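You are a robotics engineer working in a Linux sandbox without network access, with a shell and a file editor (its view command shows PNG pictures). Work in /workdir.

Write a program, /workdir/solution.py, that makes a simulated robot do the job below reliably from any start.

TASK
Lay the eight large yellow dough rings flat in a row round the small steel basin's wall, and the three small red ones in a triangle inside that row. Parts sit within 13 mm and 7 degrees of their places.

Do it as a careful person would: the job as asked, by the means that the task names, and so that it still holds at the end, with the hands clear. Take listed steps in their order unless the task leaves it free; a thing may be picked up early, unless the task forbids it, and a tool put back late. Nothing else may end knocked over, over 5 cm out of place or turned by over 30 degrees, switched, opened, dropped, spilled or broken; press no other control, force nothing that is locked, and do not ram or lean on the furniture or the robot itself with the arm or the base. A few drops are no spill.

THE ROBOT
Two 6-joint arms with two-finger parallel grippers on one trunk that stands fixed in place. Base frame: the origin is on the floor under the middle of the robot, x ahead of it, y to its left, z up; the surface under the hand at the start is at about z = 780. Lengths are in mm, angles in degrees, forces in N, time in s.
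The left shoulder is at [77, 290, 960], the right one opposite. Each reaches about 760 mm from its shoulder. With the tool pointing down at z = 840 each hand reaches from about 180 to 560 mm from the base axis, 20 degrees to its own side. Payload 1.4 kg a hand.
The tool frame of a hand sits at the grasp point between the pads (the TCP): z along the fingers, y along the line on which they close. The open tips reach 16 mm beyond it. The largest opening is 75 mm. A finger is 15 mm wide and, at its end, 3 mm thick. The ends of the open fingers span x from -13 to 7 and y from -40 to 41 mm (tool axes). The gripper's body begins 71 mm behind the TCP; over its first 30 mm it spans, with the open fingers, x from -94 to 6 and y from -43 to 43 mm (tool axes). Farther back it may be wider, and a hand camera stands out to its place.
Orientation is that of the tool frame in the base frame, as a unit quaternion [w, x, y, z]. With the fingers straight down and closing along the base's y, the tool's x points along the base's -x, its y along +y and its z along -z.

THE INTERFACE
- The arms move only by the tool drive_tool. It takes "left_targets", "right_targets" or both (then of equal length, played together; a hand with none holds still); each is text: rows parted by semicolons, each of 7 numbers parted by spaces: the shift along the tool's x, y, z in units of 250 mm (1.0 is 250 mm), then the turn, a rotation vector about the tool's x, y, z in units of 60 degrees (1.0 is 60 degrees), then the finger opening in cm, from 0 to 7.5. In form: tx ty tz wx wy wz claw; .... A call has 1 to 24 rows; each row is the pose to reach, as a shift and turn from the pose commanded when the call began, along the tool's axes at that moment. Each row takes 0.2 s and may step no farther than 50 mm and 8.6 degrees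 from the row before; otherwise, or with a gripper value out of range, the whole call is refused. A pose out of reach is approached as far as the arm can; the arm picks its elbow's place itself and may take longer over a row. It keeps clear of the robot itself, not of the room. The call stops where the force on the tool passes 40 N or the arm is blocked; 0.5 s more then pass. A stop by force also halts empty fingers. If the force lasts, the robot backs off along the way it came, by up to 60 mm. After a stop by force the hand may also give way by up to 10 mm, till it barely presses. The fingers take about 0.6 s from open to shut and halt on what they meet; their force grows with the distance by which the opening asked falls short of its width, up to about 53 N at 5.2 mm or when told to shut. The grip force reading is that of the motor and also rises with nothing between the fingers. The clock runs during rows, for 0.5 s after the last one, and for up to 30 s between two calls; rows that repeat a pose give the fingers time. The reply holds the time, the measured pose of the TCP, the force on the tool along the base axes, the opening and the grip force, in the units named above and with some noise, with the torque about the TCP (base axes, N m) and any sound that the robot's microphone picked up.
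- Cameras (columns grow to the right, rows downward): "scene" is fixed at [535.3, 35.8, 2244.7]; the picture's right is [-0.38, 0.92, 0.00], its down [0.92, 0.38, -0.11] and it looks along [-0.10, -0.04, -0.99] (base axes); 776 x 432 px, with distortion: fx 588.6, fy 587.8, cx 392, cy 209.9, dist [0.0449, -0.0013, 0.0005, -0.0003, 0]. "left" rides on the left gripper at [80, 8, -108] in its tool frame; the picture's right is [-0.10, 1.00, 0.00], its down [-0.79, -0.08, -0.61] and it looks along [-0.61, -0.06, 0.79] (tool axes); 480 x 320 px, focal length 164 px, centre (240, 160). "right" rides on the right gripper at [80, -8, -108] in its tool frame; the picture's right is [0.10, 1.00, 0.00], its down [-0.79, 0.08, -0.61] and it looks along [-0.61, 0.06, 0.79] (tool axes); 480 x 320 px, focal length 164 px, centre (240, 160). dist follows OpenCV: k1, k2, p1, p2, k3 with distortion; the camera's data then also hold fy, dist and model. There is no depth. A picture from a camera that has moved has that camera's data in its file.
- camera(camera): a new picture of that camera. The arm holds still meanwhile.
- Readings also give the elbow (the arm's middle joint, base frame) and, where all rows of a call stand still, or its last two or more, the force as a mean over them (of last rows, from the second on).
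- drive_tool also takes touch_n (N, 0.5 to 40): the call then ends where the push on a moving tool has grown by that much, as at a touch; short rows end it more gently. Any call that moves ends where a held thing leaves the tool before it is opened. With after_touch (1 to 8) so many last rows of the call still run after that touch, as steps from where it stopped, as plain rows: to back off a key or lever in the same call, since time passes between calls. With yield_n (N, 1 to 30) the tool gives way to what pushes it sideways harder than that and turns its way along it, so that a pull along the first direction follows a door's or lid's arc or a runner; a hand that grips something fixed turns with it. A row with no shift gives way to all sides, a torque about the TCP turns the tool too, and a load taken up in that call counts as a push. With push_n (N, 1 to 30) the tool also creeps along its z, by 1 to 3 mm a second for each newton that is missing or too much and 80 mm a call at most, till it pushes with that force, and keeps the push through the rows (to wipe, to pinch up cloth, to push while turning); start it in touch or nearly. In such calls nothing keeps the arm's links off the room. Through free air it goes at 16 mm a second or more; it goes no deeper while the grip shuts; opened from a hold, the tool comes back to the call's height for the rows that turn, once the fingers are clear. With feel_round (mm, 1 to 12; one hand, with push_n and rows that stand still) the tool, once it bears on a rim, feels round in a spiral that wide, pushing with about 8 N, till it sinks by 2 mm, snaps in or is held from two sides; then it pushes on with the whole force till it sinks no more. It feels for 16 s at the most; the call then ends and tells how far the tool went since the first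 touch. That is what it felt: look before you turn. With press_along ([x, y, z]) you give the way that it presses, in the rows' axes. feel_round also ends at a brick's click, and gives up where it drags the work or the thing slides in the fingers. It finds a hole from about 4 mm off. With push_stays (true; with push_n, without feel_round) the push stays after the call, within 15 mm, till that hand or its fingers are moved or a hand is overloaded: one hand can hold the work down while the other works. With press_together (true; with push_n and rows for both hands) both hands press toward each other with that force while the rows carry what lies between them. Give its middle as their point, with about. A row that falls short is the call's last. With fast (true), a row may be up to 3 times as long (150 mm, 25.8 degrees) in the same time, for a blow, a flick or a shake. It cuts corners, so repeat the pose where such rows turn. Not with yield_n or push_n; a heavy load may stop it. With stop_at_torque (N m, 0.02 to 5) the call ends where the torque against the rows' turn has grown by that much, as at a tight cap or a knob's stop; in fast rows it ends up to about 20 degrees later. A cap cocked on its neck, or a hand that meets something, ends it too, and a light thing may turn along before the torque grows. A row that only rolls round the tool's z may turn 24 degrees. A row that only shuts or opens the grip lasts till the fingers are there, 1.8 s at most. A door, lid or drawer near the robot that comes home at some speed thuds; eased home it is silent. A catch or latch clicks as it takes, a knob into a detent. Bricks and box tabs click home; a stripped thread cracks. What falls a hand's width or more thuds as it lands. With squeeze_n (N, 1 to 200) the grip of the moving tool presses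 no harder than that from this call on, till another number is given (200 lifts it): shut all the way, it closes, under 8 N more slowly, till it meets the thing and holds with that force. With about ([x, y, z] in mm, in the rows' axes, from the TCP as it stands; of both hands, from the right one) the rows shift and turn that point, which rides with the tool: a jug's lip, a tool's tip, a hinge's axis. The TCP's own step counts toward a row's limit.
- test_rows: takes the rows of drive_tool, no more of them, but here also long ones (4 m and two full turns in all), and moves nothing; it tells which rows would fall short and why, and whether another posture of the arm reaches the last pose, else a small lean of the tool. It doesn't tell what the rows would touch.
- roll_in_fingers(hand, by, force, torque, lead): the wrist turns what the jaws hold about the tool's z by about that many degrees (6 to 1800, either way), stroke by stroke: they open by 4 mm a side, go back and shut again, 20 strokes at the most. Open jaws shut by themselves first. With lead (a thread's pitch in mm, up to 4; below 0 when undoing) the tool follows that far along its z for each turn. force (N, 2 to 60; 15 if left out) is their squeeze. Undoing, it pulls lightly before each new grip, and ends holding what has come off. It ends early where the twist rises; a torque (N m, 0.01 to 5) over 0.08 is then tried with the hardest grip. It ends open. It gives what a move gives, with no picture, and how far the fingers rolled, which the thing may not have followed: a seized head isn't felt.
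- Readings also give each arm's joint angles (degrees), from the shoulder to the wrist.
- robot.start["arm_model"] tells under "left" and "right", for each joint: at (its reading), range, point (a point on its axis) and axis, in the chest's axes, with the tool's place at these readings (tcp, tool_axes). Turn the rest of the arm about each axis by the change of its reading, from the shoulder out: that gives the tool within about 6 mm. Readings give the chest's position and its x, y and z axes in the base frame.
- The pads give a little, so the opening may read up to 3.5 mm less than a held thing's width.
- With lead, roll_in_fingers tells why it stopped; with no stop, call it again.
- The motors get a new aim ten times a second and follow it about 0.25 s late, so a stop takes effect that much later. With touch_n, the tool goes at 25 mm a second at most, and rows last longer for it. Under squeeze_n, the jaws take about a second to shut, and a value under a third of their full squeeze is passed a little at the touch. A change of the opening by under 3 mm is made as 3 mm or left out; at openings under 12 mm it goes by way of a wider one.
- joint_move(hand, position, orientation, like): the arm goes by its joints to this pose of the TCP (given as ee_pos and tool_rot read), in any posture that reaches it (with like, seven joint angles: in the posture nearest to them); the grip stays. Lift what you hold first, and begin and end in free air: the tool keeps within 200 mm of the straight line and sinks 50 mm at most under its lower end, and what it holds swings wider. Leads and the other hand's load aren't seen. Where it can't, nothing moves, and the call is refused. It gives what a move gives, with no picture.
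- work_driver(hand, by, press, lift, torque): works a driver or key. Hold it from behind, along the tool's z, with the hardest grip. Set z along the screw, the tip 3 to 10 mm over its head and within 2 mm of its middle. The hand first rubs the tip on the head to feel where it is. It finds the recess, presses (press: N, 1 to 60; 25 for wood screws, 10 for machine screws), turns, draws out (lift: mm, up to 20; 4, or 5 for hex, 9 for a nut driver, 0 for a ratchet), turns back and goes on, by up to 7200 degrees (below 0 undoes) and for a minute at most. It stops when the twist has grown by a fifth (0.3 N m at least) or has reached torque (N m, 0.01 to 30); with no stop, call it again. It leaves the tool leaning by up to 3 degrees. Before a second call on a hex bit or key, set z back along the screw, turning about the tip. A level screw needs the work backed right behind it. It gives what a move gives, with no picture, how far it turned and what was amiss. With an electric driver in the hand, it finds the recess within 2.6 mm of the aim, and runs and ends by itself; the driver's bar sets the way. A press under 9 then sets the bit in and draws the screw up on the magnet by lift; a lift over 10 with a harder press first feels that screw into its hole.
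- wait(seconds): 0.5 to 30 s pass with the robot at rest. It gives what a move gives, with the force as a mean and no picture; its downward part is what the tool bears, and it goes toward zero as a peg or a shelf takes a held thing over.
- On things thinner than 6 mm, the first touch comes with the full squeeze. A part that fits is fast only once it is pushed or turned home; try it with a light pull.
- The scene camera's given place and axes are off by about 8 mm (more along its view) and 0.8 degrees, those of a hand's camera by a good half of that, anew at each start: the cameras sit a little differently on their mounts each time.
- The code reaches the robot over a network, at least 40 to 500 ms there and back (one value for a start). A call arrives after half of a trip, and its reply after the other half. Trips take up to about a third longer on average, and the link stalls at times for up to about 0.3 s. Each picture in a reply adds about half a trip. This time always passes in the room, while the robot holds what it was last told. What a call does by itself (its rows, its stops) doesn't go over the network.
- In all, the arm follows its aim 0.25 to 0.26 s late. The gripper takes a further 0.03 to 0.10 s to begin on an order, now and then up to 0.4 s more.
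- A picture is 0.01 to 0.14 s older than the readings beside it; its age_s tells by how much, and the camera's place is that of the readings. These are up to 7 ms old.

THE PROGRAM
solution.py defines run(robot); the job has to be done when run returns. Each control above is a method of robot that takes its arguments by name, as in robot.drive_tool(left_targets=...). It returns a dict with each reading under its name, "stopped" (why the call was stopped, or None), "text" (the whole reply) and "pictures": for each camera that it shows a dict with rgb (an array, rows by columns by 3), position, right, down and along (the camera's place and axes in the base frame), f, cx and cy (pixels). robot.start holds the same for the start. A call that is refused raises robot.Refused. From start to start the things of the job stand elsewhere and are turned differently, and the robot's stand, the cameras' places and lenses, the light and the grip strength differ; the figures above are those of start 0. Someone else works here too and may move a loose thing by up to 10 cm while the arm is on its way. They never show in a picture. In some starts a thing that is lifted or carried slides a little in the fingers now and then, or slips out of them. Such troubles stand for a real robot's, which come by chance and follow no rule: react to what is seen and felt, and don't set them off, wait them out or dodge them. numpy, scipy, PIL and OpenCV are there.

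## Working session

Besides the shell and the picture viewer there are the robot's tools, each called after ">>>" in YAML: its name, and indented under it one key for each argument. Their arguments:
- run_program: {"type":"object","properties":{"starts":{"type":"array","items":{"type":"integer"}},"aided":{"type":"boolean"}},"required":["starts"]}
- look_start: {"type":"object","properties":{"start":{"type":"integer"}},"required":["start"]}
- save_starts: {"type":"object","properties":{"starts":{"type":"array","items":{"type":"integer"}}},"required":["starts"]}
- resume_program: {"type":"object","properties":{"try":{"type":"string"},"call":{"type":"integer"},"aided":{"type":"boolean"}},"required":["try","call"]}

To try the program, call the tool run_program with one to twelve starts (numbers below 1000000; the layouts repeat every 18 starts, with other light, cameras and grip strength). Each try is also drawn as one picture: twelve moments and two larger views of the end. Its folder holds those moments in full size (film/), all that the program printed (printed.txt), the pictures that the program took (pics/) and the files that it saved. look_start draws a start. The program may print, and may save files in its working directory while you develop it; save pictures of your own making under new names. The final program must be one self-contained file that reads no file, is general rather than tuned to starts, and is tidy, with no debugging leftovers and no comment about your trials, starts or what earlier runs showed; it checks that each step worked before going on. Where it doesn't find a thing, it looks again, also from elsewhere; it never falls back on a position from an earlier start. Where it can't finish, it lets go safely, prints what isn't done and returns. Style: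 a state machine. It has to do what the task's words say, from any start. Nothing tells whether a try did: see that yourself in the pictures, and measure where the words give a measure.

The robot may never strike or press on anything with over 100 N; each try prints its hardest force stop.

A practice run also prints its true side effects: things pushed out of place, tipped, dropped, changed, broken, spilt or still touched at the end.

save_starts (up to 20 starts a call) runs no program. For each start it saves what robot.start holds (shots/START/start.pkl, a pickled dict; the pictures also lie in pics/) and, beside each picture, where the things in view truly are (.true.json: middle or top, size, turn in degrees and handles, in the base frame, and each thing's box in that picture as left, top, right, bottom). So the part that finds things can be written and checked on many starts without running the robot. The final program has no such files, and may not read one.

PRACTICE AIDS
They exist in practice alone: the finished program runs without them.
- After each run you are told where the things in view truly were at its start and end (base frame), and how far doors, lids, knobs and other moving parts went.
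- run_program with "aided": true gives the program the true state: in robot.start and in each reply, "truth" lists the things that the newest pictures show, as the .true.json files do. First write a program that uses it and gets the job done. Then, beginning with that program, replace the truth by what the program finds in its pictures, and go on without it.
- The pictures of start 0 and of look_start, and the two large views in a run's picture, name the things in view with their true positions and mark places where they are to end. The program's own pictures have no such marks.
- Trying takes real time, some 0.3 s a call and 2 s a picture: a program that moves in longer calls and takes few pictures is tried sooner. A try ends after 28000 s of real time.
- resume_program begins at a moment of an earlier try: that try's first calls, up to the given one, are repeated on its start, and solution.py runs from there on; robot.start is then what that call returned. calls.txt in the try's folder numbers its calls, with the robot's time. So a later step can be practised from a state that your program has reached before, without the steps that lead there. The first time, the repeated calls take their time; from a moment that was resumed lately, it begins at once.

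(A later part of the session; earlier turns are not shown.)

>>> run_program:
  starts: [5,7,11,14]
  aided: true

```text
start 5: the program ran to its end; ended at 421 s after 192 calls; force stops 0; side effects: rg yellow is still touched; picture: runs/018_start5/film.png
truly, at the start (base frame, mm): small steel basin middle [455.0, -65.0, 799.0], turned -87.0 degrees; large yellow dough ring middle [394.0, 383.0, 797.0], turned -168.0 degrees; large yellow dough ring middle [394.0, 299.0, 797.0], turned -133.0 degrees; large yellow dough ring middle [402.0, 215.0, 797.0], turned -160.0 degrees; large yellow dough ring middle [391.0, 114.0, 797.0], turned 30.0 degrees; large yellow dough ring middle [477.0, 389.0, 797.0], turned 94.0 degrees; large yellow dough ring middle [485.0, 302.0, 797.0], turned -162.0 degrees; large yellow dough ring middle [489.0, 215.0, 797.0], turned -10.0 degrees; large yellow dough ring middle [517.0, 127.0, 797.0], turned 8.0 degrees; small red dough ring middle [421.0, -356.0, 797.0], turned 94.0 degrees; small red dough ring middle [410.0, -463.0, 797.0], turned -58.0 degrees; small red dough ring middle [352.0, -506.0, 797.0], turned -42.0 degrees; narrow pastry board middle [426.0, -409.0, 786.0], turned -114.0 degrees; wide pastry board middle [441.0, 257.0, 786.0], turned -87.0 degrees
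truly, at the end (base frame, mm): small steel basin middle [456.0, -64.0, 799.0], turned -87.0 degrees; large yellow dough ring middle [394.0, 383.0, 797.0], turned -168.0 degrees; large yellow dough ring middle [395.0, 300.0, 797.0], turned -133.0 degrees; large yellow dough ring middle [402.0, 215.0, 797.0], turned -160.0 degrees; large yellow dough ring middle [527.0, -69.0, 789.0], turned 10.0 degrees; large yellow dough ring middle [477.0, 389.0, 797.0], turned 94.0 degrees; large yellow dough ring middle [479.0, 298.0, 843.0], turned -161.0 degrees; large yellow dough ring middle [489.0, 215.0, 797.0], turned -10.0 degrees; large yellow dough ring middle [517.0, 127.0, 797.0], turned 8.0 degrees; small red dough ring middle [443.0, -86.0, 789.0], turned 63.0 degrees; small red dough ring middle [482.0, -64.0, 789.0], turned 81.0 degrees; small red dough ring middle [445.0, -47.0, 789.0], turned -149.0 degrees; wide pastry board middle [441.0, 257.0, 786.0], turned -87.0 degrees; striped board middle [722.0, 309.0, 788.0], turned -73.0 degrees; dough strand middle [760.0, 305.0, 798.0]; green water bottle middle [460.0, 642.0, 907.0], turned -90.0 degrees
truly, parts that move: kitchen scale tare button slides from 0 (shut) to 2 (open) mm: -0 at the start, -0 to -0 on the way, -0 at the end; hanging ring turns from -1 (shut) to 100 (open) degrees: -0.4 at the start, -0.4 to -0.4 on the way, -0.4 at the end
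^^^^^^^^^^^^^^^
  File "solution.py", line 658, in drive
    reply = self.robot.drive_tool(**{self.side + "_targets": text})
  File "solution.py", line 1620, in call
    if _L["clock"] > LIMIT: raise KeyError("dev limit")
                            ^^^^^^^^^^^^^^^^^^^^^^^^^^^
KeyError: 'dev limit'

clock 420 calls 192 real 715

start 7: the program ran to its end; ended at 425 s after 229 calls; force stops 0; side effects: rg yellow broken; rg yellow broken; picture: runs/018_start7/film.png
truly, at the start (base frame, mm): small steel basin middle [466.0, -108.0, 799.0], turned -93.0 degrees; large yellow dough ring middle [328.0, 400.0, 797.0], turned -62.0 degrees; large yellow dough ring middle [311.0, 316.0, 797.0], turned -175.0 degrees; large yellow dough ring middle [273.0, 215.0, 793.0], turned -140.0 degrees; large yellow dough ring middle [321.0, 107.0, 797.0], turned -123.0 degrees; large yellow dough ring middle [441.0, 368.0, 797.0], turned 81.0 degrees; large yellow dough ring middle [428.0, 281.0, 797.0], turned -175.0 degrees; large yellow dough ring middle [431.0, 200.0, 797.0], turned 85.0 degrees; large yellow dough ring middle [443.0, 85.0, 793.0], turned -111.0 degrees; small red dough ring middle [296.0, -387.0, 791.0], turned 18.0 degrees; small red dough ring middle [377.0, -307.0, 797.0], turned -79.0 degrees; small red dough ring middle [398.0, -500.0, 792.0], turned -165.0 degrees; wide pastry board middle [375.0, 247.0, 786.0], turned -100.0 degrees; narrow pastry board middle [355.0, -375.0, 786.0], turned -90.0 degrees
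truly, at the end (base frame, mm): small steel basin middle [470.0, -107.0, 799.0], turned -92.0 degrees; large yellow dough ring middle [312.0, 318.0, 797.0], turned -175.0 degrees; large yellow dough ring middle [525.0, -161.0, 789.0], turned -6.0 degrees; large yellow dough ring middle [541.0, -110.0, 789.0], turned 78.0 degrees; large yellow dough ring middle [468.0, -182.0, 789.0], turned -15.0 degrees; large yellow dough ring middle [466.0, -33.0, 789.0], turned 148.0 degrees; large yellow dough ring middle [432.0, 202.0, 797.0], turned 84.0 degrees; large yellow dough ring middle [520.0, -53.0, 789.0], turned -97.0 degrees; small red dough ring middle [296.0, -387.0, 791.0], turned 18.0 degrees; small red dough ring middle [377.0, -307.0, 797.0], turned -79.0 degrees; small red dough ring middle [398.0, -500.0, 792.0], turned -165.0 degrees; wide pastry board middle [376.0, 249.0, 786.0], turned -100.0 degrees; narrow pastry board middle [355.0, -375.0, 786.0], turned -90.0 degrees; striped board middle [672.0, 309.0, 788.0], turned -73.0 degrees
truly, parts that move: kitchen scale tare button slides from 0 (shut) to 2 (open) mm: -0 at the start, -0 to -0 on the way, -0 at the end; hanging ring turns from -1 (shut) to 100 (open) degrees: -0.4 at the start, -0.4 to -0.4 on the way, -0.4 at the end
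carry was cut short: the ring is no longer in the fingers
^^^^^^^^^^^^^^^
  File "solution.py", line 658, in drive
    reply = self.robot.drive_tool(**{self.side + "_targets": text})
  File "solution.py", line 1620, in call
    if _L["clock"] > LIMIT: raise KeyError("dev limit")
                            ^^^^^^^^^^^^^^^^^^^^^^^^^^^
KeyError: 'dev limit'

clock 425 calls 229 real 789

start 11: the program ran to its end; ended at 421 s after 200 calls; force stops 0; side effects: rg yellow broken; rg yellow is still touched; picture: runs/018_start11/film.png
truly, at the start (base frame, mm): small steel basin middle [492.0, -59.0, 799.0], turned -88.0 degrees; large yellow dough ring middle [454.0, 446.0, 797.0], turned -15.0 degrees; large yellow dough ring middle [426.0, 320.0, 797.0], turned -136.0 degrees; large yellow dough ring middle [429.0, 235.0, 797.0], turned -163.0 degrees; large yellow dough ring middle [374.0, 121.0, 793.0], turned 122.0 degrees; large yellow dough ring middle [547.0, 407.0, 797.0], turned 75.0 degrees; large yellow dough ring middle [516.0, 318.0, 797.0], turned -165.0 degrees; large yellow dough ring middle [516.0, 231.0, 797.0], turned -13.0 degrees; large yellow dough ring middle [514.0, 148.0, 797.0], turned -74.0 degrees; small red dough ring middle [476.0, -235.0, 797.0], turned -65.0 degrees; small red dough ring middle [416.0, -285.0, 797.0], turned -172.0 degrees; small red dough ring middle [509.0, -420.0, 792.0], turned 177.0 degrees; narrow pastry board middle [444.0, -324.0, 786.0], turned -85.0 degrees; bottle cap middle [510.0, 692.0, 1028.0], turned -90.0 degrees; green water bottle middle [510.0, 692.0, 907.0], turned -90.0 degrees; wide pastry board middle [470.0, 275.0, 786.0], turned -90.0 degrees
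truly, at the end (base frame, mm): small steel basin middle [561.0, -82.0, 799.0], turned -89.0 degrees; large yellow dough ring middle [614.0, -28.0, 789.0], turned -14.0 degrees; large yellow dough ring middle [426.0, 320.0, 797.0], turned -136.0 degrees; large yellow dough ring middle [614.0, -133.0, 789.0], turned 152.0 degrees; large yellow dough ring middle [435.0, 133.0, 797.0], turned 22.0 degrees; large yellow dough ring middle [547.0, 407.0, 797.0], turned 75.0 degrees; large yellow dough ring middle [518.0, 315.0, 797.0], turned -164.0 degrees; large yellow dough ring middle [516.0, 231.0, 797.0], turned -13.0 degrees; large yellow dough ring middle [632.0, -79.0, 789.0], turned -113.0 degrees; small red dough ring middle [476.0, -235.0, 797.0], turned -65.0 degrees; small red dough ring middle [416.0, -285.0, 797.0], turned -172.0 degrees; small red dough ring middle [509.0, -420.0, 792.0], turned 177.0 degrees; wide pastry board middle [470.0, 275.0, 786.0], turned -90.0 degrees; striped board middle [772.0, 359.0, 788.0], turned -73.0 degrees; hanging ring middle [722.0, 513.0, 785.0], turned to -0.4 degrees (shut -1.0, open 100.0); dough strand middle [810.0, 355.0, 798.0]
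truly, parts that move: hanging ring turns from -1 (shut) to 100 (open) degrees: -0.4 at the start, -0.4 to -0.4 on the way, -0.4 at the end
^^^^^^^^^^^^^^^
  File "solution.py", line 658, in drive
    reply = self.robot.drive_tool(**{self.side + "_targets": text})
  File "solution.py", line 1620, in call
    if _L["clock"] > LIMIT: raise KeyError("dev limit")
                            ^^^^^^^^^^^^^^^^^^^^^^^^^^^
KeyError: 'dev limit'

clock 421 calls 200 real 724

start 14: the program ran to its end; ended at 422 s after 208 calls; force stops 0; side effects: rg basin is still touched; rg yellow is still touched; picture: runs/018_start14/film.png
truly, at the start (base frame, mm): small steel basin middle [449.0, -52.0, 799.0], turned 88.0 degrees; large yellow dough ring middle [302.0, 459.0, 792.0], turned -30.0 degrees; large yellow dough ring middle [344.0, 331.0, 797.0], turned -135.0 degrees; large yellow dough ring middle [348.0, 246.0, 797.0], turned -162.0 degrees; large yellow dough ring middle [346.0, 158.0, 797.0], turned 11.0 degrees; large yellow dough ring middle [460.0, 453.0, 794.0], turned 79.0 degrees; large yellow dough ring middle [467.0, 330.0, 797.0], turned -36.0 degrees; large yellow dough ring middle [435.0, 244.0, 797.0], turned -12.0 degrees; large yellow dough ring middle [434.0, 161.0, 797.0], turned -73.0 degrees; small red dough ring middle [414.0, -281.0, 797.0], turned -25.0 degrees; small red dough ring middle [303.0, -401.0, 793.0], turned 121.0 degrees; small red dough ring middle [398.0, -455.0, 794.0], turned 40.0 degrees; bottle cap middle [410.0, 692.0, 1028.0], turned -90.0 degrees; green water bottle middle [410.0, 692.0, 907.0], turned -90.0 degrees; wide pastry board middle [389.0, 287.0, 786.0], turned -89.0 degrees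; narrow pastry board middle [359.0, -380.0, 786.0], turned -99.0 degrees
truly, at the end (base frame, mm): small steel basin middle [449.0, -57.0, 799.0], turned 88.0 degrees; large yellow dough ring middle [303.0, 460.0, 792.0], turned -27.0 degrees; large yellow dough ring middle [453.0, -133.0, 789.0], turned 159.0 degrees; large yellow dough ring middle [450.0, 19.0, 789.0], turned 107.0 degrees; large yellow dough ring middle [525.0, -56.0, 789.0], turned -16.0 degrees; large yellow dough ring middle [396.0, -112.0, 792.0], turned -114.0 degrees; large yellow dough ring middle [468.0, 331.0, 797.0], turned -36.0 degrees; large yellow dough ring middle [507.0, -107.0, 789.0], turned -49.0 degrees; large yellow dough ring middle [503.0, -4.0, 789.0], turned 158.0 degrees; small red dough ring middle [414.0, -281.0, 797.0], turned -25.0 degrees; small red dough ring middle [303.0, -401.0, 793.0], turned 121.0 degrees; small red dough ring middle [398.0, -455.0, 794.0], turned 40.0 degrees; narrow pastry board middle [359.0, -380.0, 786.0], turned -99.0 degrees; dough scrap middle [726.0, 83.0, 794.0]; wide pastry board middle [390.0, 288.0, 786.0], turned -89.0 degrees; kitchen scale tare button middle [654.0, -455.0, 799.0], slid to -0.0 (shut 0.0, open 2.0)
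truly, parts that move: hanging ring turns from -1 (shut) to 100 (open) degrees: -0.4 at the start, -0.4 to -0.4 on the way, -0.4 at the end; kitchen scale tare button slides from 0 (shut) to 2 (open) mm: -0 at the start, -0 to -0 on the way, -0 at the end
^^^^^^^^^^^^^^^
  File "solution.py", line 658, in drive
    reply = self.robot.drive_tool(**{self.side + "_targets": text})
  File "solution.py", line 1620, in call
    if _L["clock"] > LIMIT: raise KeyError("dev limit")
                            ^^^^^^^^^^^^^^^^^^^^^^^^^^^
KeyError: 'dev limit'

clock 422 calls 208 real 751
```

```bash
cd /workdir/runs; sed -n '/== DECIDE/,$p' 018_start5/dbg.txt | sed 's/drive_tool stopped in //; s/: the held thing left the tool.*/ LEFT/' | cut -c1-210 | head -130
```

```text
== DECIDE t=124 call=58
  transfer right red [ 419.3 -476.6  797. ] tilt 0 -> [491.  -74.5 789. ]  cost 0.0 slant 0 wrist [-3.1 -0.5 23.3] tries 0
== APPROACH t=124 call=58
  hover d [1.8 4.2 3.2] tilt 3 dir 46 q 0.92 guess tilt 0 dir 0 true d [-0.1 -0.8  0. ] tilt 0
== GRASP t=135 call=62
  low d [ 1.1 -0.1  1.1] tilt 4 dir 57 q 0.86 guess tilt 0 dir 0 true d [-0.1 -0.8  0. ] tilt 0
  down 5.0 [ 1.8 -0.9 -5. ]
    stroke 43.00 -> 42.6 / 1.2
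    stroke 39.70 -> 39.9 / 0.9
    stroke 36.40 -> 34.8 / 2.8
  STOPPED row 1 (right hand) LEFT
    stroke 33.10 -> 32.5 / 3.4
  STOPPED row 1 (right hand) LEFT
  held [-1.  0. 11.] [0. 0.] -> d [ 2.   0.8 -0.3] [-2.  -2.9] q 0.78 sq 3.1 w 32.5 exp tilt 0 true d [-0.2 -0.6  6.3] tilt 0
== CARRY t=148 call=71
  drop wrist [ -3.   -1.3 102.5] closing vs radial 48 back vs inward 42 ring tilt 0 clear wall 51.5 rings 99.0
  held [-1.  0. 11.] [0. 0.] -> d [0.9 1.1 0.7] [ 1.7 -4.5] q 0.52 sq 3.6 w 32.5 exp tilt 0 true d [ 5.7 -7.9  5.9] tilt 2
  rim [-9.4 -5.2  4.4]
  target [0. 0. 0.] gap 58.8
== LAY t=157 call=74
  held [-1.  0. 11.] [0. 0.] -> NONE sq 3.2 w 32.5 exp tilt 0 true d [1.9 3.8 2.9] tilt 2
  rim [1.5 0.6 1.1]
  target [0. 0. 0.] gap 58.8
  laid 1.9 [ 0.2 -0.1  1.9]
== INSPECT t=169 call=80
  inspect red n 1 d [-1.1  0.8  0.4] tilt 6.3 q 0.90 gap 59.9 true d [-0.3 -2.3  0. ] (tool [1.3 1.9 0. ]) tilt 0.0
  inspect red n 2 d [-0.5  0.1 -1.4] tilt 3.3 q 0.71 gap 59.3 true d [-0.3 -2.3  0. ] (tool [1.3 1.9 0. ]) tilt 0.0
== SURVEY t=180 call=84
  table [465.5 -74.6] 11 placed 1 phase {'red': 0, 'yellow': 0} basin err [-0.   2.1] TRUE r25.0/a0/z789.0/t0
   in basin r24.8/a-2
== DECIDE t=187 call=87
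  transfer right red [ 431.  -368.6  797. ] tilt 0 -> [452.7 -96.7 789. ]  cost 0.0 slant 0 wrist [-2.1 -1.4 56.4] tries 0
== APPROACH t=187 call=87
  hover d [-1.3  1.9 -2.6] tilt 3 dir -107 q 0.95 guess tilt 0 dir 0 true d [ 0.6 -0.8  0. ] tilt 0
== GRASP t=198 call=91
  low d [ 1.4  3.  -4.3] tilt 2 dir -105 q 0.81 guess tilt 0 dir 0 true d [ 0.6 -0.8  0. ] tilt 0
  down 3.0 [ 1.5  0.6 -3. ]
    stroke 44.60 -> 45.0 / 2.4
    stroke 41.30 -> 41.3 / 2.4
    stroke 38.00 -> 38.6 / 0.7
    stroke 34.70 -> 35.4 / 3.7
    stroke 31.40 -> 31.5 / 5.9
  STOPPED row 1 (right hand) LEFT
  held [-1.  0. 11.] [0. 0.] -> d [ 2.   0.6 -0.2] [ 2.8 -2.4] q 0.91 sq 4.1 w 30.9 exp tilt 1 true d [ 0.8 -1.7  0.7] tilt 0
== CARRY t=213 call=102
  drop wrist [ -2.1  -1.4 -11.5] closing vs radial 48 back vs inward 42 ring tilt 0 clear wall 51.6 rings 10.5
  held [-1.  0. 11.] [0. 0.] -> d [-1.3  4.6  1.2] [-11.5  -0.7] q 0.53 sq 3.7 w 30.9 exp tilt 0 true d [1.7 1.  1.8] tilt 1
  rim [-0.7 -2.4  1.1]
  target [0. 0. 0.] gap 5.7
== LAY t=218 call=104
  held [-1.  0. 11.] [0. 0.] -> d [ 2.4  1.  -1.8] [6.9 1.1] q 0.77 sq 4.6 w 30.9 exp tilt 0 true d [ 2.9 -1.2  1.4] tilt 1
  rim [0.3 0.3 0. ]
  near NEW[ 9.2 15.4  0.1] q0.8 [-2.9  2.6  0.2] q0.8 NEW[10.7 -6.5 -0. ] q0.6
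  target [0. 0. 0.] gap 4.3
  laid 1.2 [-0.1  0.6  1.2]
== INSPECT t=228 call=109
  inspect red n 1 d [-0.   0.2 -1. ] tilt 6.4 q 0.87 gap 4.2 true d [-0.4 -1.2  0. ] (tool [ 0.7 -1.   0. ]) tilt 0.0
  inspect red n 2 d [ 1.6  0.4 -2.4] tilt 5.8 q 0.85 gap 2.8 true d [-0.4 -1.2  0. ] (tool [ 0.7 -1.   0. ]) tilt 0.0
  inspect red n 3 d [ 2.2  4.1 -4. ] tilt 2.6 q 0.73 gap 0.3 true d [-0.4 -1.2  0. ] (tool [ 0.7 -1.   0. ]) tilt 0.0
== SURVEY t=241 call=115
  table [465.3 -74.3] 11 placed 2 phase {'red': 0, 'yellow': 0} basin err [0.8 1.5] TRUE r25.1/a-119/z789.0/t0 r26.0/a-2/z789.0/t0
   in basin r24.9/a-2 r27.0/a-121
== DECIDE t=249 call=118
  transfer right red [ 361.5 -522.2  792.8] tilt 35 -> [452.5 -52.2 789. ]  cost 0.9 slant 10 wrist [ 9.7 21.8 91.8] tries 0
== APPROACH t=249 call=118
  hover d [ 1.3 12.   0.3] tilt 3 dir 46 q 0.85 guess tilt 35 dir -113 true d [1.1 1.5 4.2] tilt 0
  transfer right red [ 361.5 -522.2  797. ] tilt 0 -> [452.5 -52.2 789. ]  cost 0.0 slant 0 wrist [ -1.9  -1.1 -96.9] tries 1
  hover d [ -5.  -10.6   0.7] tilt 2 dir 31 q 0.64 guess tilt 0 dir 0 true d [1.1 1.5 0. ] tilt 0
== GRASP t=272 call=125
  low d [-0.6  0.3 -0.1] tilt 1 dir -55 q 0.55 guess tilt 0 dir 0 true d [1.1 1.5 0. ] tilt 0
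  down -4.1 [-0.9  0.7  4.1]
    stroke 43.00 -> 43.2 / 0.1
    stroke 39.70 -> 40.0 / 0.1
    stroke 36.30 -> 36.1 / 1.0
    stroke 33.00 -> 32.9 / 3.2
  STOPPED row 1 (right hand) LEFT
    stroke 29.70 -> 30.2 / 6.4
  held [-1.  0. 11.] [0. 0.] -> d [-0.1  0.7 -1.7] [7.3 0.4] q 0.81 sq 6.4 w 30.2 exp tilt 0 true d [ 7.4  2.6 -8.5] tilt 0
== CARRY t=287 call=136
  drop wrist [-1.4 -1.2 73.4] closing vs radial 84 back vs inward 174 ring tilt 2 clear wall 34.1 rings 9.4
  held [-1.  0. 11.] [0. 0.] -> d [-0.6  0.5 -0.6] [11.9  2.1] q 0.68 sq 6.9 w 30.2 exp tilt 1 true d [ 5.9 -1.1 -6.1] tilt 1
  rim [-0.8  0.8  0.8]
  near [-0.7  1.6  1.2] q0.8 [-1.4  2.8  0.4] q0.6
  target [0. 0. 0.] gap 5.4
== LAY t=302 call=140
  held [-1.  0. 11.] [0. 0.] -> d [-0.5  1.3 -1.5] [4.7 4.5] q 0.77 sq 6.4 w 30.2 exp tilt 0 true d [ 6.2 -1.2 -7.3] tilt 1
  rim [-1.1 -0.1 -0.7]
  near [0.1 1.3 0.5] q0.8 [-0.5  1.7  0.2] q0.7
  target [0. 0. 0.] gap 6.7
  laid 1.6 [0.1 0.2 1.6]
== INSPECT t=313 call=145
  inspect red n 1 d [ 0.1 -3.9 -0.5] tilt 5.6 q 0.63 gap 3.2 true d [ 1.9 -6.4  0. ] (tool [6.6 0.8 0. ]) tilt 0.0
  inspect red n 2 d [ 3.2 -5.2 -2. ] tilt 1.3 q 0.71 gap 1.4 true d [ 1.9 -6.4  0. ] (tool [6.6 0.8 0. ]) tilt 0.0
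== SURVEY t=322 call=149
  table [465.5 -74.2] 11 placed 3 phase {'red': 0, 'yellow': 0} basin err [-0.   1.5] TRUE r25.6/a-121/z789.0/t0 r25.0/a-2/z789.0/t0 r20.2/a123/z789.0/t0
   in basin r24.8/a-2 r27.1/a-121 r20.3/a126
== DECIDE t=330 call=152
  transfer right yellow [400.9 105.9 797. ] tilt 0 -> [540.5 -74.2 789. ]  cost 1.3 slant 10 wrist [ -4.7 -10.8 107.6] tries 0
== APPROACH t=330 call=152
  hover d [-2.6 -0.5  0.4] tilt 5 dir 13 q 0.91 guess tilt 0 dir 0 true d [ 0.4 -0.8  0. ] tilt 0
== GRASP t=347 call=157
  low d [-0.2 -0.1  1.1] tilt 4 dir -28 q 0.89 guess tilt 0 dir 0 true d [ 0.4 -0.8  0. ] tilt 0
  down 4.4 [ 0.4 -0.9 -4.4]
    stroke 50.30 -> 50.3 / 1.5
  STOPPED row 1 (right hand) LEFT
    stroke 47.00 -> 46.5 / 1.9
  STOPPED row 1 (right hand) LEFT
  held [-1.  -0.  11.6] [10.  0.] -> d [ 2.1  0.3 -1.1] [-1.5 -1.5] q 0.90 sq 2.6 w 46.7 exp tilt 1 true d [-1.8 -1.   6.4] tilt 1
== CARRY t=361 call=166
  drop wrist [ -3.2  -6.  109.8] closing vs radial 54 back vs inward 36 ring tilt 5 clear wall 6.8 rings 8.8
  held [-1.  -0.  11.6] [10.  0.] -> d [ 2.   0.3 -0.5] [-1.3 -3.1] q 0.72 sq 2.5 w 46.7 exp tilt 4 true d [1.8 0.4 2.8] tilt 5
  rim [-0.5 -1.5 -1.3]
  near [-1.6  2.7 -0.1] q0.9
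  target [0. 0. 0.] gap 1.3
== LAY t=365 call=168
  held [-1.  -0.  11.6] [10.  0.] -> d [0.6 0.5 0.4] [ 0.6 -3.2] q 0.72 sq 1.9 w 46.7 exp tilt 5 true d [3.5 0.4 3.3] tilt 6
  rim [-2.5 -0.5 -0.8]
  target [0. 0. 0.] gap 1.3
  laid 3.0 [-0.7 -1.   3. ]
== INSPECT t=375 call=173
  inspect yellow n 1 d [-4.5 -4.  -0.3] tilt 43.4 q 0.84 gap 0.5 true d [-2.3 -5.7  0. ] (tool [1.5 6.  0.1]) tilt 0.0
  inspect yellow n 2 d [-1.7 -5.1 -2.3] tilt 0.8 q 0.78 gap 2.8 true d [-2.3 -5.7  0. ] (tool [1.5 6.  0.1]) tilt 0.0
== SURVEY t=387 call=177
  table [467.1 -73. ] 11 placed 4 phase {'red': 0, 'yellow': 0} basin err [0.5 1.8] TRUE r71.2/a-4/z789.0/t0 r25.6/a-121/z789.0/t0 r26.0/a0/z789.0/t0 r20.2/a123/z789.0/t0
   in basin r70.2/a-5 r24.8/a-2 r27.1/a-121 r20.2/a127
== DECIDE t=394 call=180
  transfer left yellow [496.2 294.2 797. ] tilt 0 -> [404. 124. 797.] RELAY cost 7.7 slant 0 wrist [ -0.   -0.3 -45.8] tries 0
== APPROACH t=394 call=180
  hover d [-1.4 -1.8  3.8] tilt 1 dir -154 q 0.93 guess tilt 0 dir 0 true d [0.5 0.5 0. ] tilt 0
== GRASP t=407 call=184
```

```bash
cd /workdir/runs; cat 018_start7/dbg.txt | sed 's/drive_tool stopped in //; s/: the held thing left the tool.*/ LEFT/' | cut -c1-230 | head -215
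```

```text
== SURVEY t=0 call=0
  scene scale 1.0100 turn -0.68
  table [ 483.6 -128.7] 11 placed 0 phase {'yellow': 0, 'red': 0} basin err [0.2 2.7] TRUE 
   in basin 
== CALIBRATE t=10 call=5
left seen 0 rim None pairs 0 tips [1, 0] mount [3.6 0.9 2.8] offsets [0. 0. 0. 0. 0. 0.] [0. 0. 0.]
left seen 7 rim None pairs 6 tips [1, 1] mount [5.4 1.7 1.1] offsets [ 0.1  1.8  0.7  0.8 -1.1  1.2] [ 27.2 -15.4  -0.1]
left seen 10 rim None pairs 8 tips [2, 2] mount [5.1 2.2 1.4] offsets [-0.4 -0.4  1.7  2.2 -2.6  1.3] [ 36.6 -13.9   1.3]
left seen 5 rim [ 483.8 -131.2  823.4] pairs 5 tips [3, 3] mount [5.1 1.8 1. ] offsets [-0.1  1.3  1.6  1.5 -2.7  1.7] [ 37.8 -11.4   5.9]
left seen 4 rim [ 479.7 -130.3  819.7] pairs 5 tips [4, 4] mount [4.7 1.6 1. ] offsets [-0.8  1.3  2.3  1.2 -3.2  1. ] [ 40.6 -12.3   9. ]
left seen 5 rim [ 481.9 -124.9  818.1] pairs 6 tips [5, 5] mount [4.9 1.6 1.2] offsets [-0.7  1.5  2.5  0.7 -2.9  1.1] [ 39.5 -13.2  10.1]
right seen 0 rim [470.1 -99.7 831.7] pairs 1 tips [1, 1] mount [-4.3 -2.   0.7] offsets [-1.3  1.1  0.8  0.3  0.8 -0.1] [ 12.  -12.3  -0.4]
right seen 3 rim None pairs 2 tips [1, 2] mount [-4.5 -2.1  1.3] offsets [-1.5 -0.1  1.4  2.3 -0.8 -1.1] [ 29.2 -11.5   0.7]
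right seen 4 rim None pairs 4 tips [2, 2] mount [-4.3 -2.2  1.2] offsets [-0.6 -0.6  1.7  2.6  0.3  0.1] [ 29.4 -13.4   0.4]
right seen 3 rim [ 488.7 -132.1  815.7] pairs 2 tips [2, 2] mount [-4.3 -2.2  1.2] offsets [-0.3 -1.   1.5  3.5 -0.2 -0.5] [ 31.1 -18.3   0.5]
== SURVEY t=117 call=63
  table [ 483.6 -128.7] 11 placed 0 phase {'yellow': 0, 'red': 0} basin err [0.1 2.7] TRUE 
   in basin 
== DECIDE t=117 call=64
  transfer right yellow [339.7  88.5 797. ] tilt 0 -> [ 558.6 -128.7  789. ]  cost 0.6 slant -10 wrist [ -0.8   9.3 107.9] tries 0
== APPROACH t=117 call=64
  hover d [-10.6  -2.6   3.9] tilt 3 dir 30 q 0.90 guess tilt 0 dir 0 true d [-0.1 -1.   0. ] tilt 0
== GRASP t=133 call=69
  low d [1.5 1.7 3. ] tilt 3 dir 23 q 0.85 guess tilt 0 dir 0 true d [-0.1 -1.   0. ] tilt 0
  down 4.1 [-0.2  0.7 -4.1]
    stroke 50.30 -> 49.9 / 5.8
    stroke 47.00 -> 45.4 / 3.5
  STOPPED row 1 (right hand) LEFT
  held [-1.  0. 12.] [-10.   0.] -> d [ 4.3 -0.3 -1.5] [-1.  -2.1] q 0.91 sq 3.0 w 45.4 exp tilt 1 true d [4.4 0.9 4.1] tilt 0
== CARRY t=146 call=80
  drop wrist [-17.8  -6.2 -22.4] closing vs radial -90 back vs inward 180 ring tilt 5 clear wall 12.9 rings 99.0
  held [-1.  0. 12.] [-10.   0.] -> d [ 4.5  0.3 -3.1] [-0.8 -4.2] q 0.73 sq 3.2 w 45.4 exp tilt 4 true d [ 6.7 -0.1  1.5] tilt 3
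  rim [ 5.6 -1.   0.5]
  target [0. 0. 0.] gap 1.3
== LAY t=156 call=83
  held [-1.  0. 12.] [-10.   0.] -> d [ 3.3  0.5 -1.2] [ 1.5 -1.9] q 0.64 sq 2.7 w 45.4 exp tilt 5 true d [ 0.5 -1.7  0.8] tilt 4
  rim [ 1.1 -0.2 -2.7]
  target [0. 0. 0.] gap 1.3
  laid 1.4 [-6.5 -1.3  1.4]
== INSPECT t=166 call=90
  inspect yellow n 1 d [-6.  -5.3  0.5] tilt 4.2 q 0.77 gap 7.1 true d [-2.4 -3.5  0. ] (tool [ 2.3 -3.5 -0.6]) tilt 0.0
== SURVEY t=166 call=91
  table [ 485.2 -125.2] 11 placed 1 phase {'yellow': 0, 'red': 0} basin err [0.7 2.1] TRUE r71.1/a-3/z789.0/t0
   in basin r70.6/a-4
== DECIDE t=172 call=94
  transfer right yellow [293.5 198.8 792.4] tilt 20 -> [ 538.2 -178.3  789. ]  cost 2.0 slant 10 wrist [ -11.8  -10.5 -108.8] tries 0
== APPROACH t=172 call=94
  hover d [0.4 0.3 4.4] tilt 19 dir 177 q 0.84 guess tilt 20 dir 170 true d [-1.1 -0.7  0.6] tilt 20
== GRASP t=189 call=99
  low d [-1.9 -1.2  0.8] tilt 22 dir 179 q 0.74 guess tilt 19 dir 177 true d [-1.1 -0.7  0.8] tilt 20
  down 4.4 [ 1.   0.8 -3.4]
    stroke 50.30 -> 49.2 / 1.6
    stroke 47.00 -> 47.0 / 0.8
  held [-1.  -0.  11.6] [ 8.2 -1.6] -> d [ 2.8 -0.  -2.1] [ 0.9 -1.2] q 0.85 sq 1.0 w 47.0 exp tilt 20 true d [ 1.3 -0.9  3.5] tilt 22
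== CARRY t=200 call=108
  drop wrist [-2.6 -5.4 70.8] closing vs radial 51 back vs inward 39 ring tilt 4 clear wall 6.2 rings 5.4
  held [-1.  -0.  11.6] [ 8.2 -1.6] -> NONE sq 0.5 w 47.0 exp tilt 4 true d [ 5.4 -2.1  1.1] tilt 8
== RECOVER t=210 call=111
  held [-1.  -0.  11.6] [ 8.2 -1.6] -> NONE sq 0.5 w 47.0 exp tilt 4 true d [ 5.4 -2.2  1.1] tilt 8
== SURVEY t=213 call=114
  table [ 485.1 -125.3] 11 placed 2 phase {'yellow': 0, 'red': 0} basin err [0.6 2.1] TRUE r77.1/a-44/z789.0/t0 r71.1/a-3/z789.0/t0
   in basin r70.8/a-4 r77.4/a-46
== DECIDE t=220 call=117
  transfer left yellow [462.7  65.2 792.6] tilt 20 -> [538.2 -72.2 789. ]  cost 3.0 slant -20 wrist [-4.3  2.7 16.5] tries 0
== APPROACH t=220 call=117
  hover d [ 2.8 -1.4 -7.2] tilt 21 dir -14 q 0.92 guess tilt 20 dir -12 true d [ 0.9 -1.3  0.4] tilt 19
== GRASP t=232 call=121
  low d [-0.3 -0.  -2.2] tilt 20 dir -12 q 0.90 guess tilt 21 dir -14 true d [ 0.9 -1.3  0.4] tilt 19
  down 0.3 [-0.1  0.7  0.7]
    stroke 50.30 -> 50.2 / 1.0
    stroke 47.00 -> 45.6 / 3.3
  held [-1.  -0.   9.9] [-20.1  -0.7] -> d [ 0.8  0.  -0.9] [1.5 1.2] q 0.90 sq 3.2 w 45.6 exp tilt 22 true d [ 2.8 -2.  -3.1] tilt 20
== CARRY t=244 call=131
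  drop wrist [-25.4  25.2  44. ] closing vs radial 51 back vs inward 141 ring tilt 10 clear wall 6.4 rings 6.6
  held [-1.  -0.   9.9] [-20.1  -0.7] -> d [ 1.2  0.  -1.7] [0.1 0.6] q 0.93 sq 3.5 w 45.6 exp tilt 10 true d [ 5.2  0.1 -3.9] tilt 12
  rim [ 3.4 -2.1  0.7]
  near [ 1.3  2.6 -0.4] q0.5
  target [0. 0. 0.] gap 1.3
== LAY t=247 call=133
  held [-1.  -0.   9.9] [-20.1  -0.7] -> d [ 0.3  0.4 -1.4] [0.8 1.9] q 0.78 sq 3.1 w 45.6 exp tilt 10 true d [-0.9 -3.6 -2. ] tilt 11
  rim [-4.1  1.8 -1.5]
  target [0. 0. 0.] gap 1.3
  laid 2.5 [ 2.3 -0.4  2.5]
== INSPECT t=258 call=140
  inspect yellow n 1 d [-1.6  0.2  1.1] tilt 2.8 q 0.88 gap 2.3 true d [-2.5 -2.2  0. ] (tool [ 2.4 -1.9 -1.4]) tilt 0.0
== SURVEY t=258 call=141
  table [ 485.2 -125.3] 11 placed 3 phase {'yellow': 0, 'red': 0} basin err [0.7 2.1] TRUE r77.1/a-44/z789.0/t0 r71.1/a-3/z789.0/t0 r72.9/a47/z789.0/t0
   in basin r72.5/a46 r70.9/a-5 r77.4/a-46
== DECIDE t=264 call=144
  transfer left yellow [463. 350. 797.] tilt 0 -> [332. 100. 797.] RELAY cost 6.2 slant 0 wrist [  -4.9    3.1 -100.2] tries 0
== APPROACH t=264 call=144
  hover d [-1.6 -2.7 -5.3] tilt 4 dir 29 q 0.94 guess tilt 0 dir 0 true d [0.9 0.7 0. ] tilt 0
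== GRASP t=278 call=148
  low d [-1.3 -1.2 -1.8] tilt 4 dir 29 q 0.89 guess tilt 0 dir 0 true d [0.9 0.7 0. ] tilt 0
  down -0.5 [-0.4 -2.4  0.5]
    stroke 50.30 -> 51.1 / 13.3
    stroke 47.00 -> 45.6 / 4.5
  STOPPED row 1 (left hand) LEFT
  held [-1.  0. 11.] [0. 0.] -> d [ 0.9 -0.2  0.1] [2.8 1.9] q 0.81 sq 4.2 w 45.6 exp tilt 1 true d [ 3.6  1.3 -3.4] tilt 1
== CARRY t=288 call=157
  drop wrist [ -5.    3.1 101.8] closing vs radial 38 back vs inward 128 ring tilt 0 clear wall 119.0 rings 67.4
  held [-1.  0. 11.] [0. 0.] -> d [ 1.3  0.3 -0.1] [1.1 2.1] q 0.81 sq 4.0 w 45.6 exp tilt 0 true d [ 4.5 -1.   2.2] tilt 3
  target [0. 0. 0.] gap 50.0
== LAY t=299 call=160
  held [-1.  0. 11.] [0. 0.] -> d [ 1.3  0.6 -0.2] [ 3.5 -2.1] q 0.65 sq 4.0 w 45.6 exp tilt 0 true d [ 4.7 -4.   1.4] tilt 3
  target [0. 0. 0.] gap 50.0
  laid 0.7 [1.4 0.6 0.7]
== SURVEY t=308 call=166
  table [ 485.2 -125.2] 11 placed 3 phase {'yellow': 0, 'red': 0} basin err [0.7 2.1] TRUE r77.1/a-44/z789.0/t0 r71.1/a-3/z789.0/t0 r72.9/a47/z789.0/t0
   in basin r72.5/a46 r71.0/a-5 r77.4/a-46
== DECIDE t=316 call=170
  transfer right yellow [339.4  94.9 797. ] tilt 0 -> [ 485.2 -200.2  789. ]  cost 2.2 slant 0 wrist [ -4.1  -0.7 -96.6] tries 1
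== APPROACH t=316 call=170
  hover d [-2.1 -0.6  2. ] tilt 2 dir -60 q 0.89 guess tilt 0 dir 0 true d [ 0.2 -0.3  0. ] tilt 0
== GRASP t=332 call=175
  low d [-1.3  0.8  0.7] tilt 2 dir -52 q 0.92 guess tilt 0 dir 0 true d [ 0.2 -0.3  0. ] tilt 0
  down -0.1 [ 0.7 -0.7  0.1]
    stroke 50.30 -> 50.2 / 2.3
  STOPPED row 1 (right hand) LEFT
    stroke 47.00 -> 45.6 / 3.3
  held [-1.  0. 11.] [0. 0.] -> d [ 0.7 -0.4 -1.9] [-1.7 -1.3] q 0.92 sq 3.1 w 45.6 exp tilt 0 true d [-1.9  0.9  2.6] tilt 0
== CARRY t=344 call=185
  drop wrist [-4.2 -0.7 38.9] closing vs radial 60 back vs inward 30 ring tilt 0 clear wall 6.8 rings 6.5
  held [-1.  0. 11.] [0. 0.] -> d [-0.4  0.7 -0.6] [ 2.  -3.1] q 0.56 sq 3.1 w 45.6 exp tilt 0 true d [ 0.8 -4.   1.1] tilt 0
  rim [-2.3 -0.2 -0.5]
  near [1.5 6.1 0. ] q0.6 NEW[ 12.3 -28.    0.1] q0.6
  target [0. 0. 0.] gap 1.3
== LAY t=352 call=188
  held [-1.  0. 11.] [0. 0.] -> d [ 0.1  0.1 -2.3] [-3.  3.] q 0.66 sq 3.2 w 45.6 exp tilt 0 true d [ 1.7 -3.4 -0.6] tilt 0
  rim [-1.1  0.4 -2.5]
  near [-0.7  0.9  0.2] q0.7
  target [0. 0. 0.] gap 1.3
  laid 0.5 [-1.1 -0.   0.5]
== INSPECT t=360 call=194
  inspect yellow n 1 d [-3.2  2.5 -0.8] tilt 1.6 q 0.80 gap 3.7 true d [-0.6 -5.9  0. ] (tool [ 5.4 -2.4  0. ]) tilt 0.0
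== SURVEY t=360 call=195
  table [ 488.2 -128.4] 11 placed 4 phase {'yellow': 0, 'red': 0} basin err [0.7 2. ] TRUE r77.1/a-44/z789.0/t0 r71.1/a-2/z789.0/t0 r75.0/a-92/z789.0/t0 r73.6/a47/z789.0/t0
   in basin r72.5/a47 r76.0/a-93 r70.6/a-4 r76.8/a-45
== DECIDE t=366 call=198
  transfer left yellow [449.8 262.8 797. ] tilt 0 -> [488.2 -53.4 789. ]  cost 0.6 slant -10 wrist [-14.5  -0.2 -20.1] tries 0
== APPROACH t=366 call=198
  hover d [ 2.  -1.8 -5. ] tilt 2 dir 144 q 0.93 guess tilt 0 dir 0 true d [0.9 0.2 0. ] tilt 0
== GRASP t=376 call=202
  low d [ 0.4 -0.6 -1.9] tilt 2 dir 134 q 0.92 guess tilt 0 dir 0 true d [0.9 0.2 0. ] tilt 0
  down 1.4 [-0.1  0.1 -1.4]
    stroke 50.30 -> 50.6 / 0.7
    stroke 47.00 -> 47.0 / 1.3
  STOPPED row 1 (left hand) LEFT
  held [-1. -0. 12.] [-10.   0.] -> d [ 1.4 -0.1  0.7] [-0.2  1.2] q 0.89 sq 0.9 w 46.8 exp tilt 1 true d [ 1.8 -0.6 -2.1] tilt 1
== CARRY t=387 call=211
  drop wrist [-19.3  -1.6 -19.4] closing vs radial -60 back vs inward 30 ring tilt 5 clear wall 8.5 rings 10.8
  held [-1. -0. 12.] [-10.   0.] -> d [ 1.4 -0.5  0.1] [1.4 2.1] q 0.50 sq 1.0 w 46.8 exp tilt 5 true d [ 2.6 -1.6  0.4] tilt 4
  rim [ 0.7 -2.6  0.9]
  near [-3.6  2.1  0.2] q0.8
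  target [-4.   0.5  0. ] gap 0.7
== LAY t=392 call=213
  held [-1. -0. 12.] [-10.   0.] -> d [ 0.6 -0.5  1.1] [0.3 0.9] q 0.76 sq 1.2 w 47.0 exp tilt 5 true d [-1.6 -0.4  1.2] tilt 4
  rim [-1.4  1.5 -0.2]
  target [-4.   0.5  0. ] gap 0.7
  laid 0.6 [ 0.3 -1.3  0.6]
== INSPECT t=400 call=218
  inspect yellow n 1 d [ 2.5 -5.1 -5.4] tilt 7.0 q 0.53 gap -2.3 true d [ 0.1 -2.7  0. ] (tool [-2.3 -1.3  0.6]) tilt 0.0
  inspect yellow n 1 d [ 2.5 -5.1 -5.4] tilt 7.0 q 0.53 gap -2.3 true d [ 0.1 -2.7  0. ] (tool [-2.3 -1.3  0.6]) tilt 0.0
  inspect yellow n 2 d [ 6.  -2.5 -6.7] tilt 5.4 q 0.64 gap -4.7 true d [ 0.1 -2.7  0. ] (tool [-2.3 -1.3  0.6]) tilt 0.0
== SURVEY t=410 call=224
  table [ 488.2 -128.3] 11 placed 5 phase {'yellow': 0, 'red': 0} basin err [0.7 2.1] TRUE r77.1/a-44/z789.0/t0 r71.1/a-2/z789.0/t0 r75.0/a-92/z789.0/t0 r74.1/a93/z789.0/t0 r73.6/a47/z789.0/t0
   in basin r72.5/a47 r73.9/a93 r76.1/a-93 r70.6/a-4 r77.0/a-46
== DECIDE t=417 call=227
  transfer left yellow [351.  383.8 797. ] tilt 0 -> [ 435.2 -181.3  789. ]  cost 5.2 slant -15 wrist [-20.1   4.    1.9] tries 0
== APPROACH t=417 call=227
Traceback (most recent call last):
  File "solution.py", line 1627, in run
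    _L["job"] = Job(_Spy(robot)); _L["job"].run()
                                  ~~~~~~~~~~~~~^^
  File "solution.py", line 1205, in run
    state = getattr(self, state.name.lower())()
  File "solution.py", line 1351, in approach
    arm.hover(grip.position, grip.rotation)
    ~~~~~~~~~^^^^^^^^^^^^^^^^^^^^^^^^^^^^^^
  File "solution.py", line 704, in hover
    self.travel(at_height(position, TRAVEL_Z + self.overhang(rotation)), rotation)
    ~~~~~~~~~~~^^^^^^^^^^^^^^^^^^^^^^^^^^^^^^^^^^^^^^^^^^^^^^^^^^^^^^^^^^^^^^^^^^^
  File "solution.py", line 701, in travel
    self.follow(np.clip(goals, *self.kinematics.limits))
    ~~~~~~~~~~~^^^^^^^^^^^^^^^^^^^^^^^^^^^^^^^^^^^^^^^^^
  File "solution.py", line 666, in follow
    return self.lead(goals, learn)
           ~~~~~~~~~^^^^^^^^^^^^^^
  File "solution.py", line 690, in lead
    self.drive(rows, [self.opening] * len(rows))
    ~~~~~~~~~~^^^^^^^^^^^^^^^^^^^^^^^^^^^^^^^^^^
  File "solution.py", line 658, in drive
    reply = self.robot.drive_tool(**{self.side + "_targets": text})
  File "solution.py", line 1620, in call
    if _L["clock"] > LIMIT: raise KeyError("dev limit")
                            ^^^^^^^^^^^^^^^^^^^^^^^^^^^
KeyError: 'dev limit'
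```

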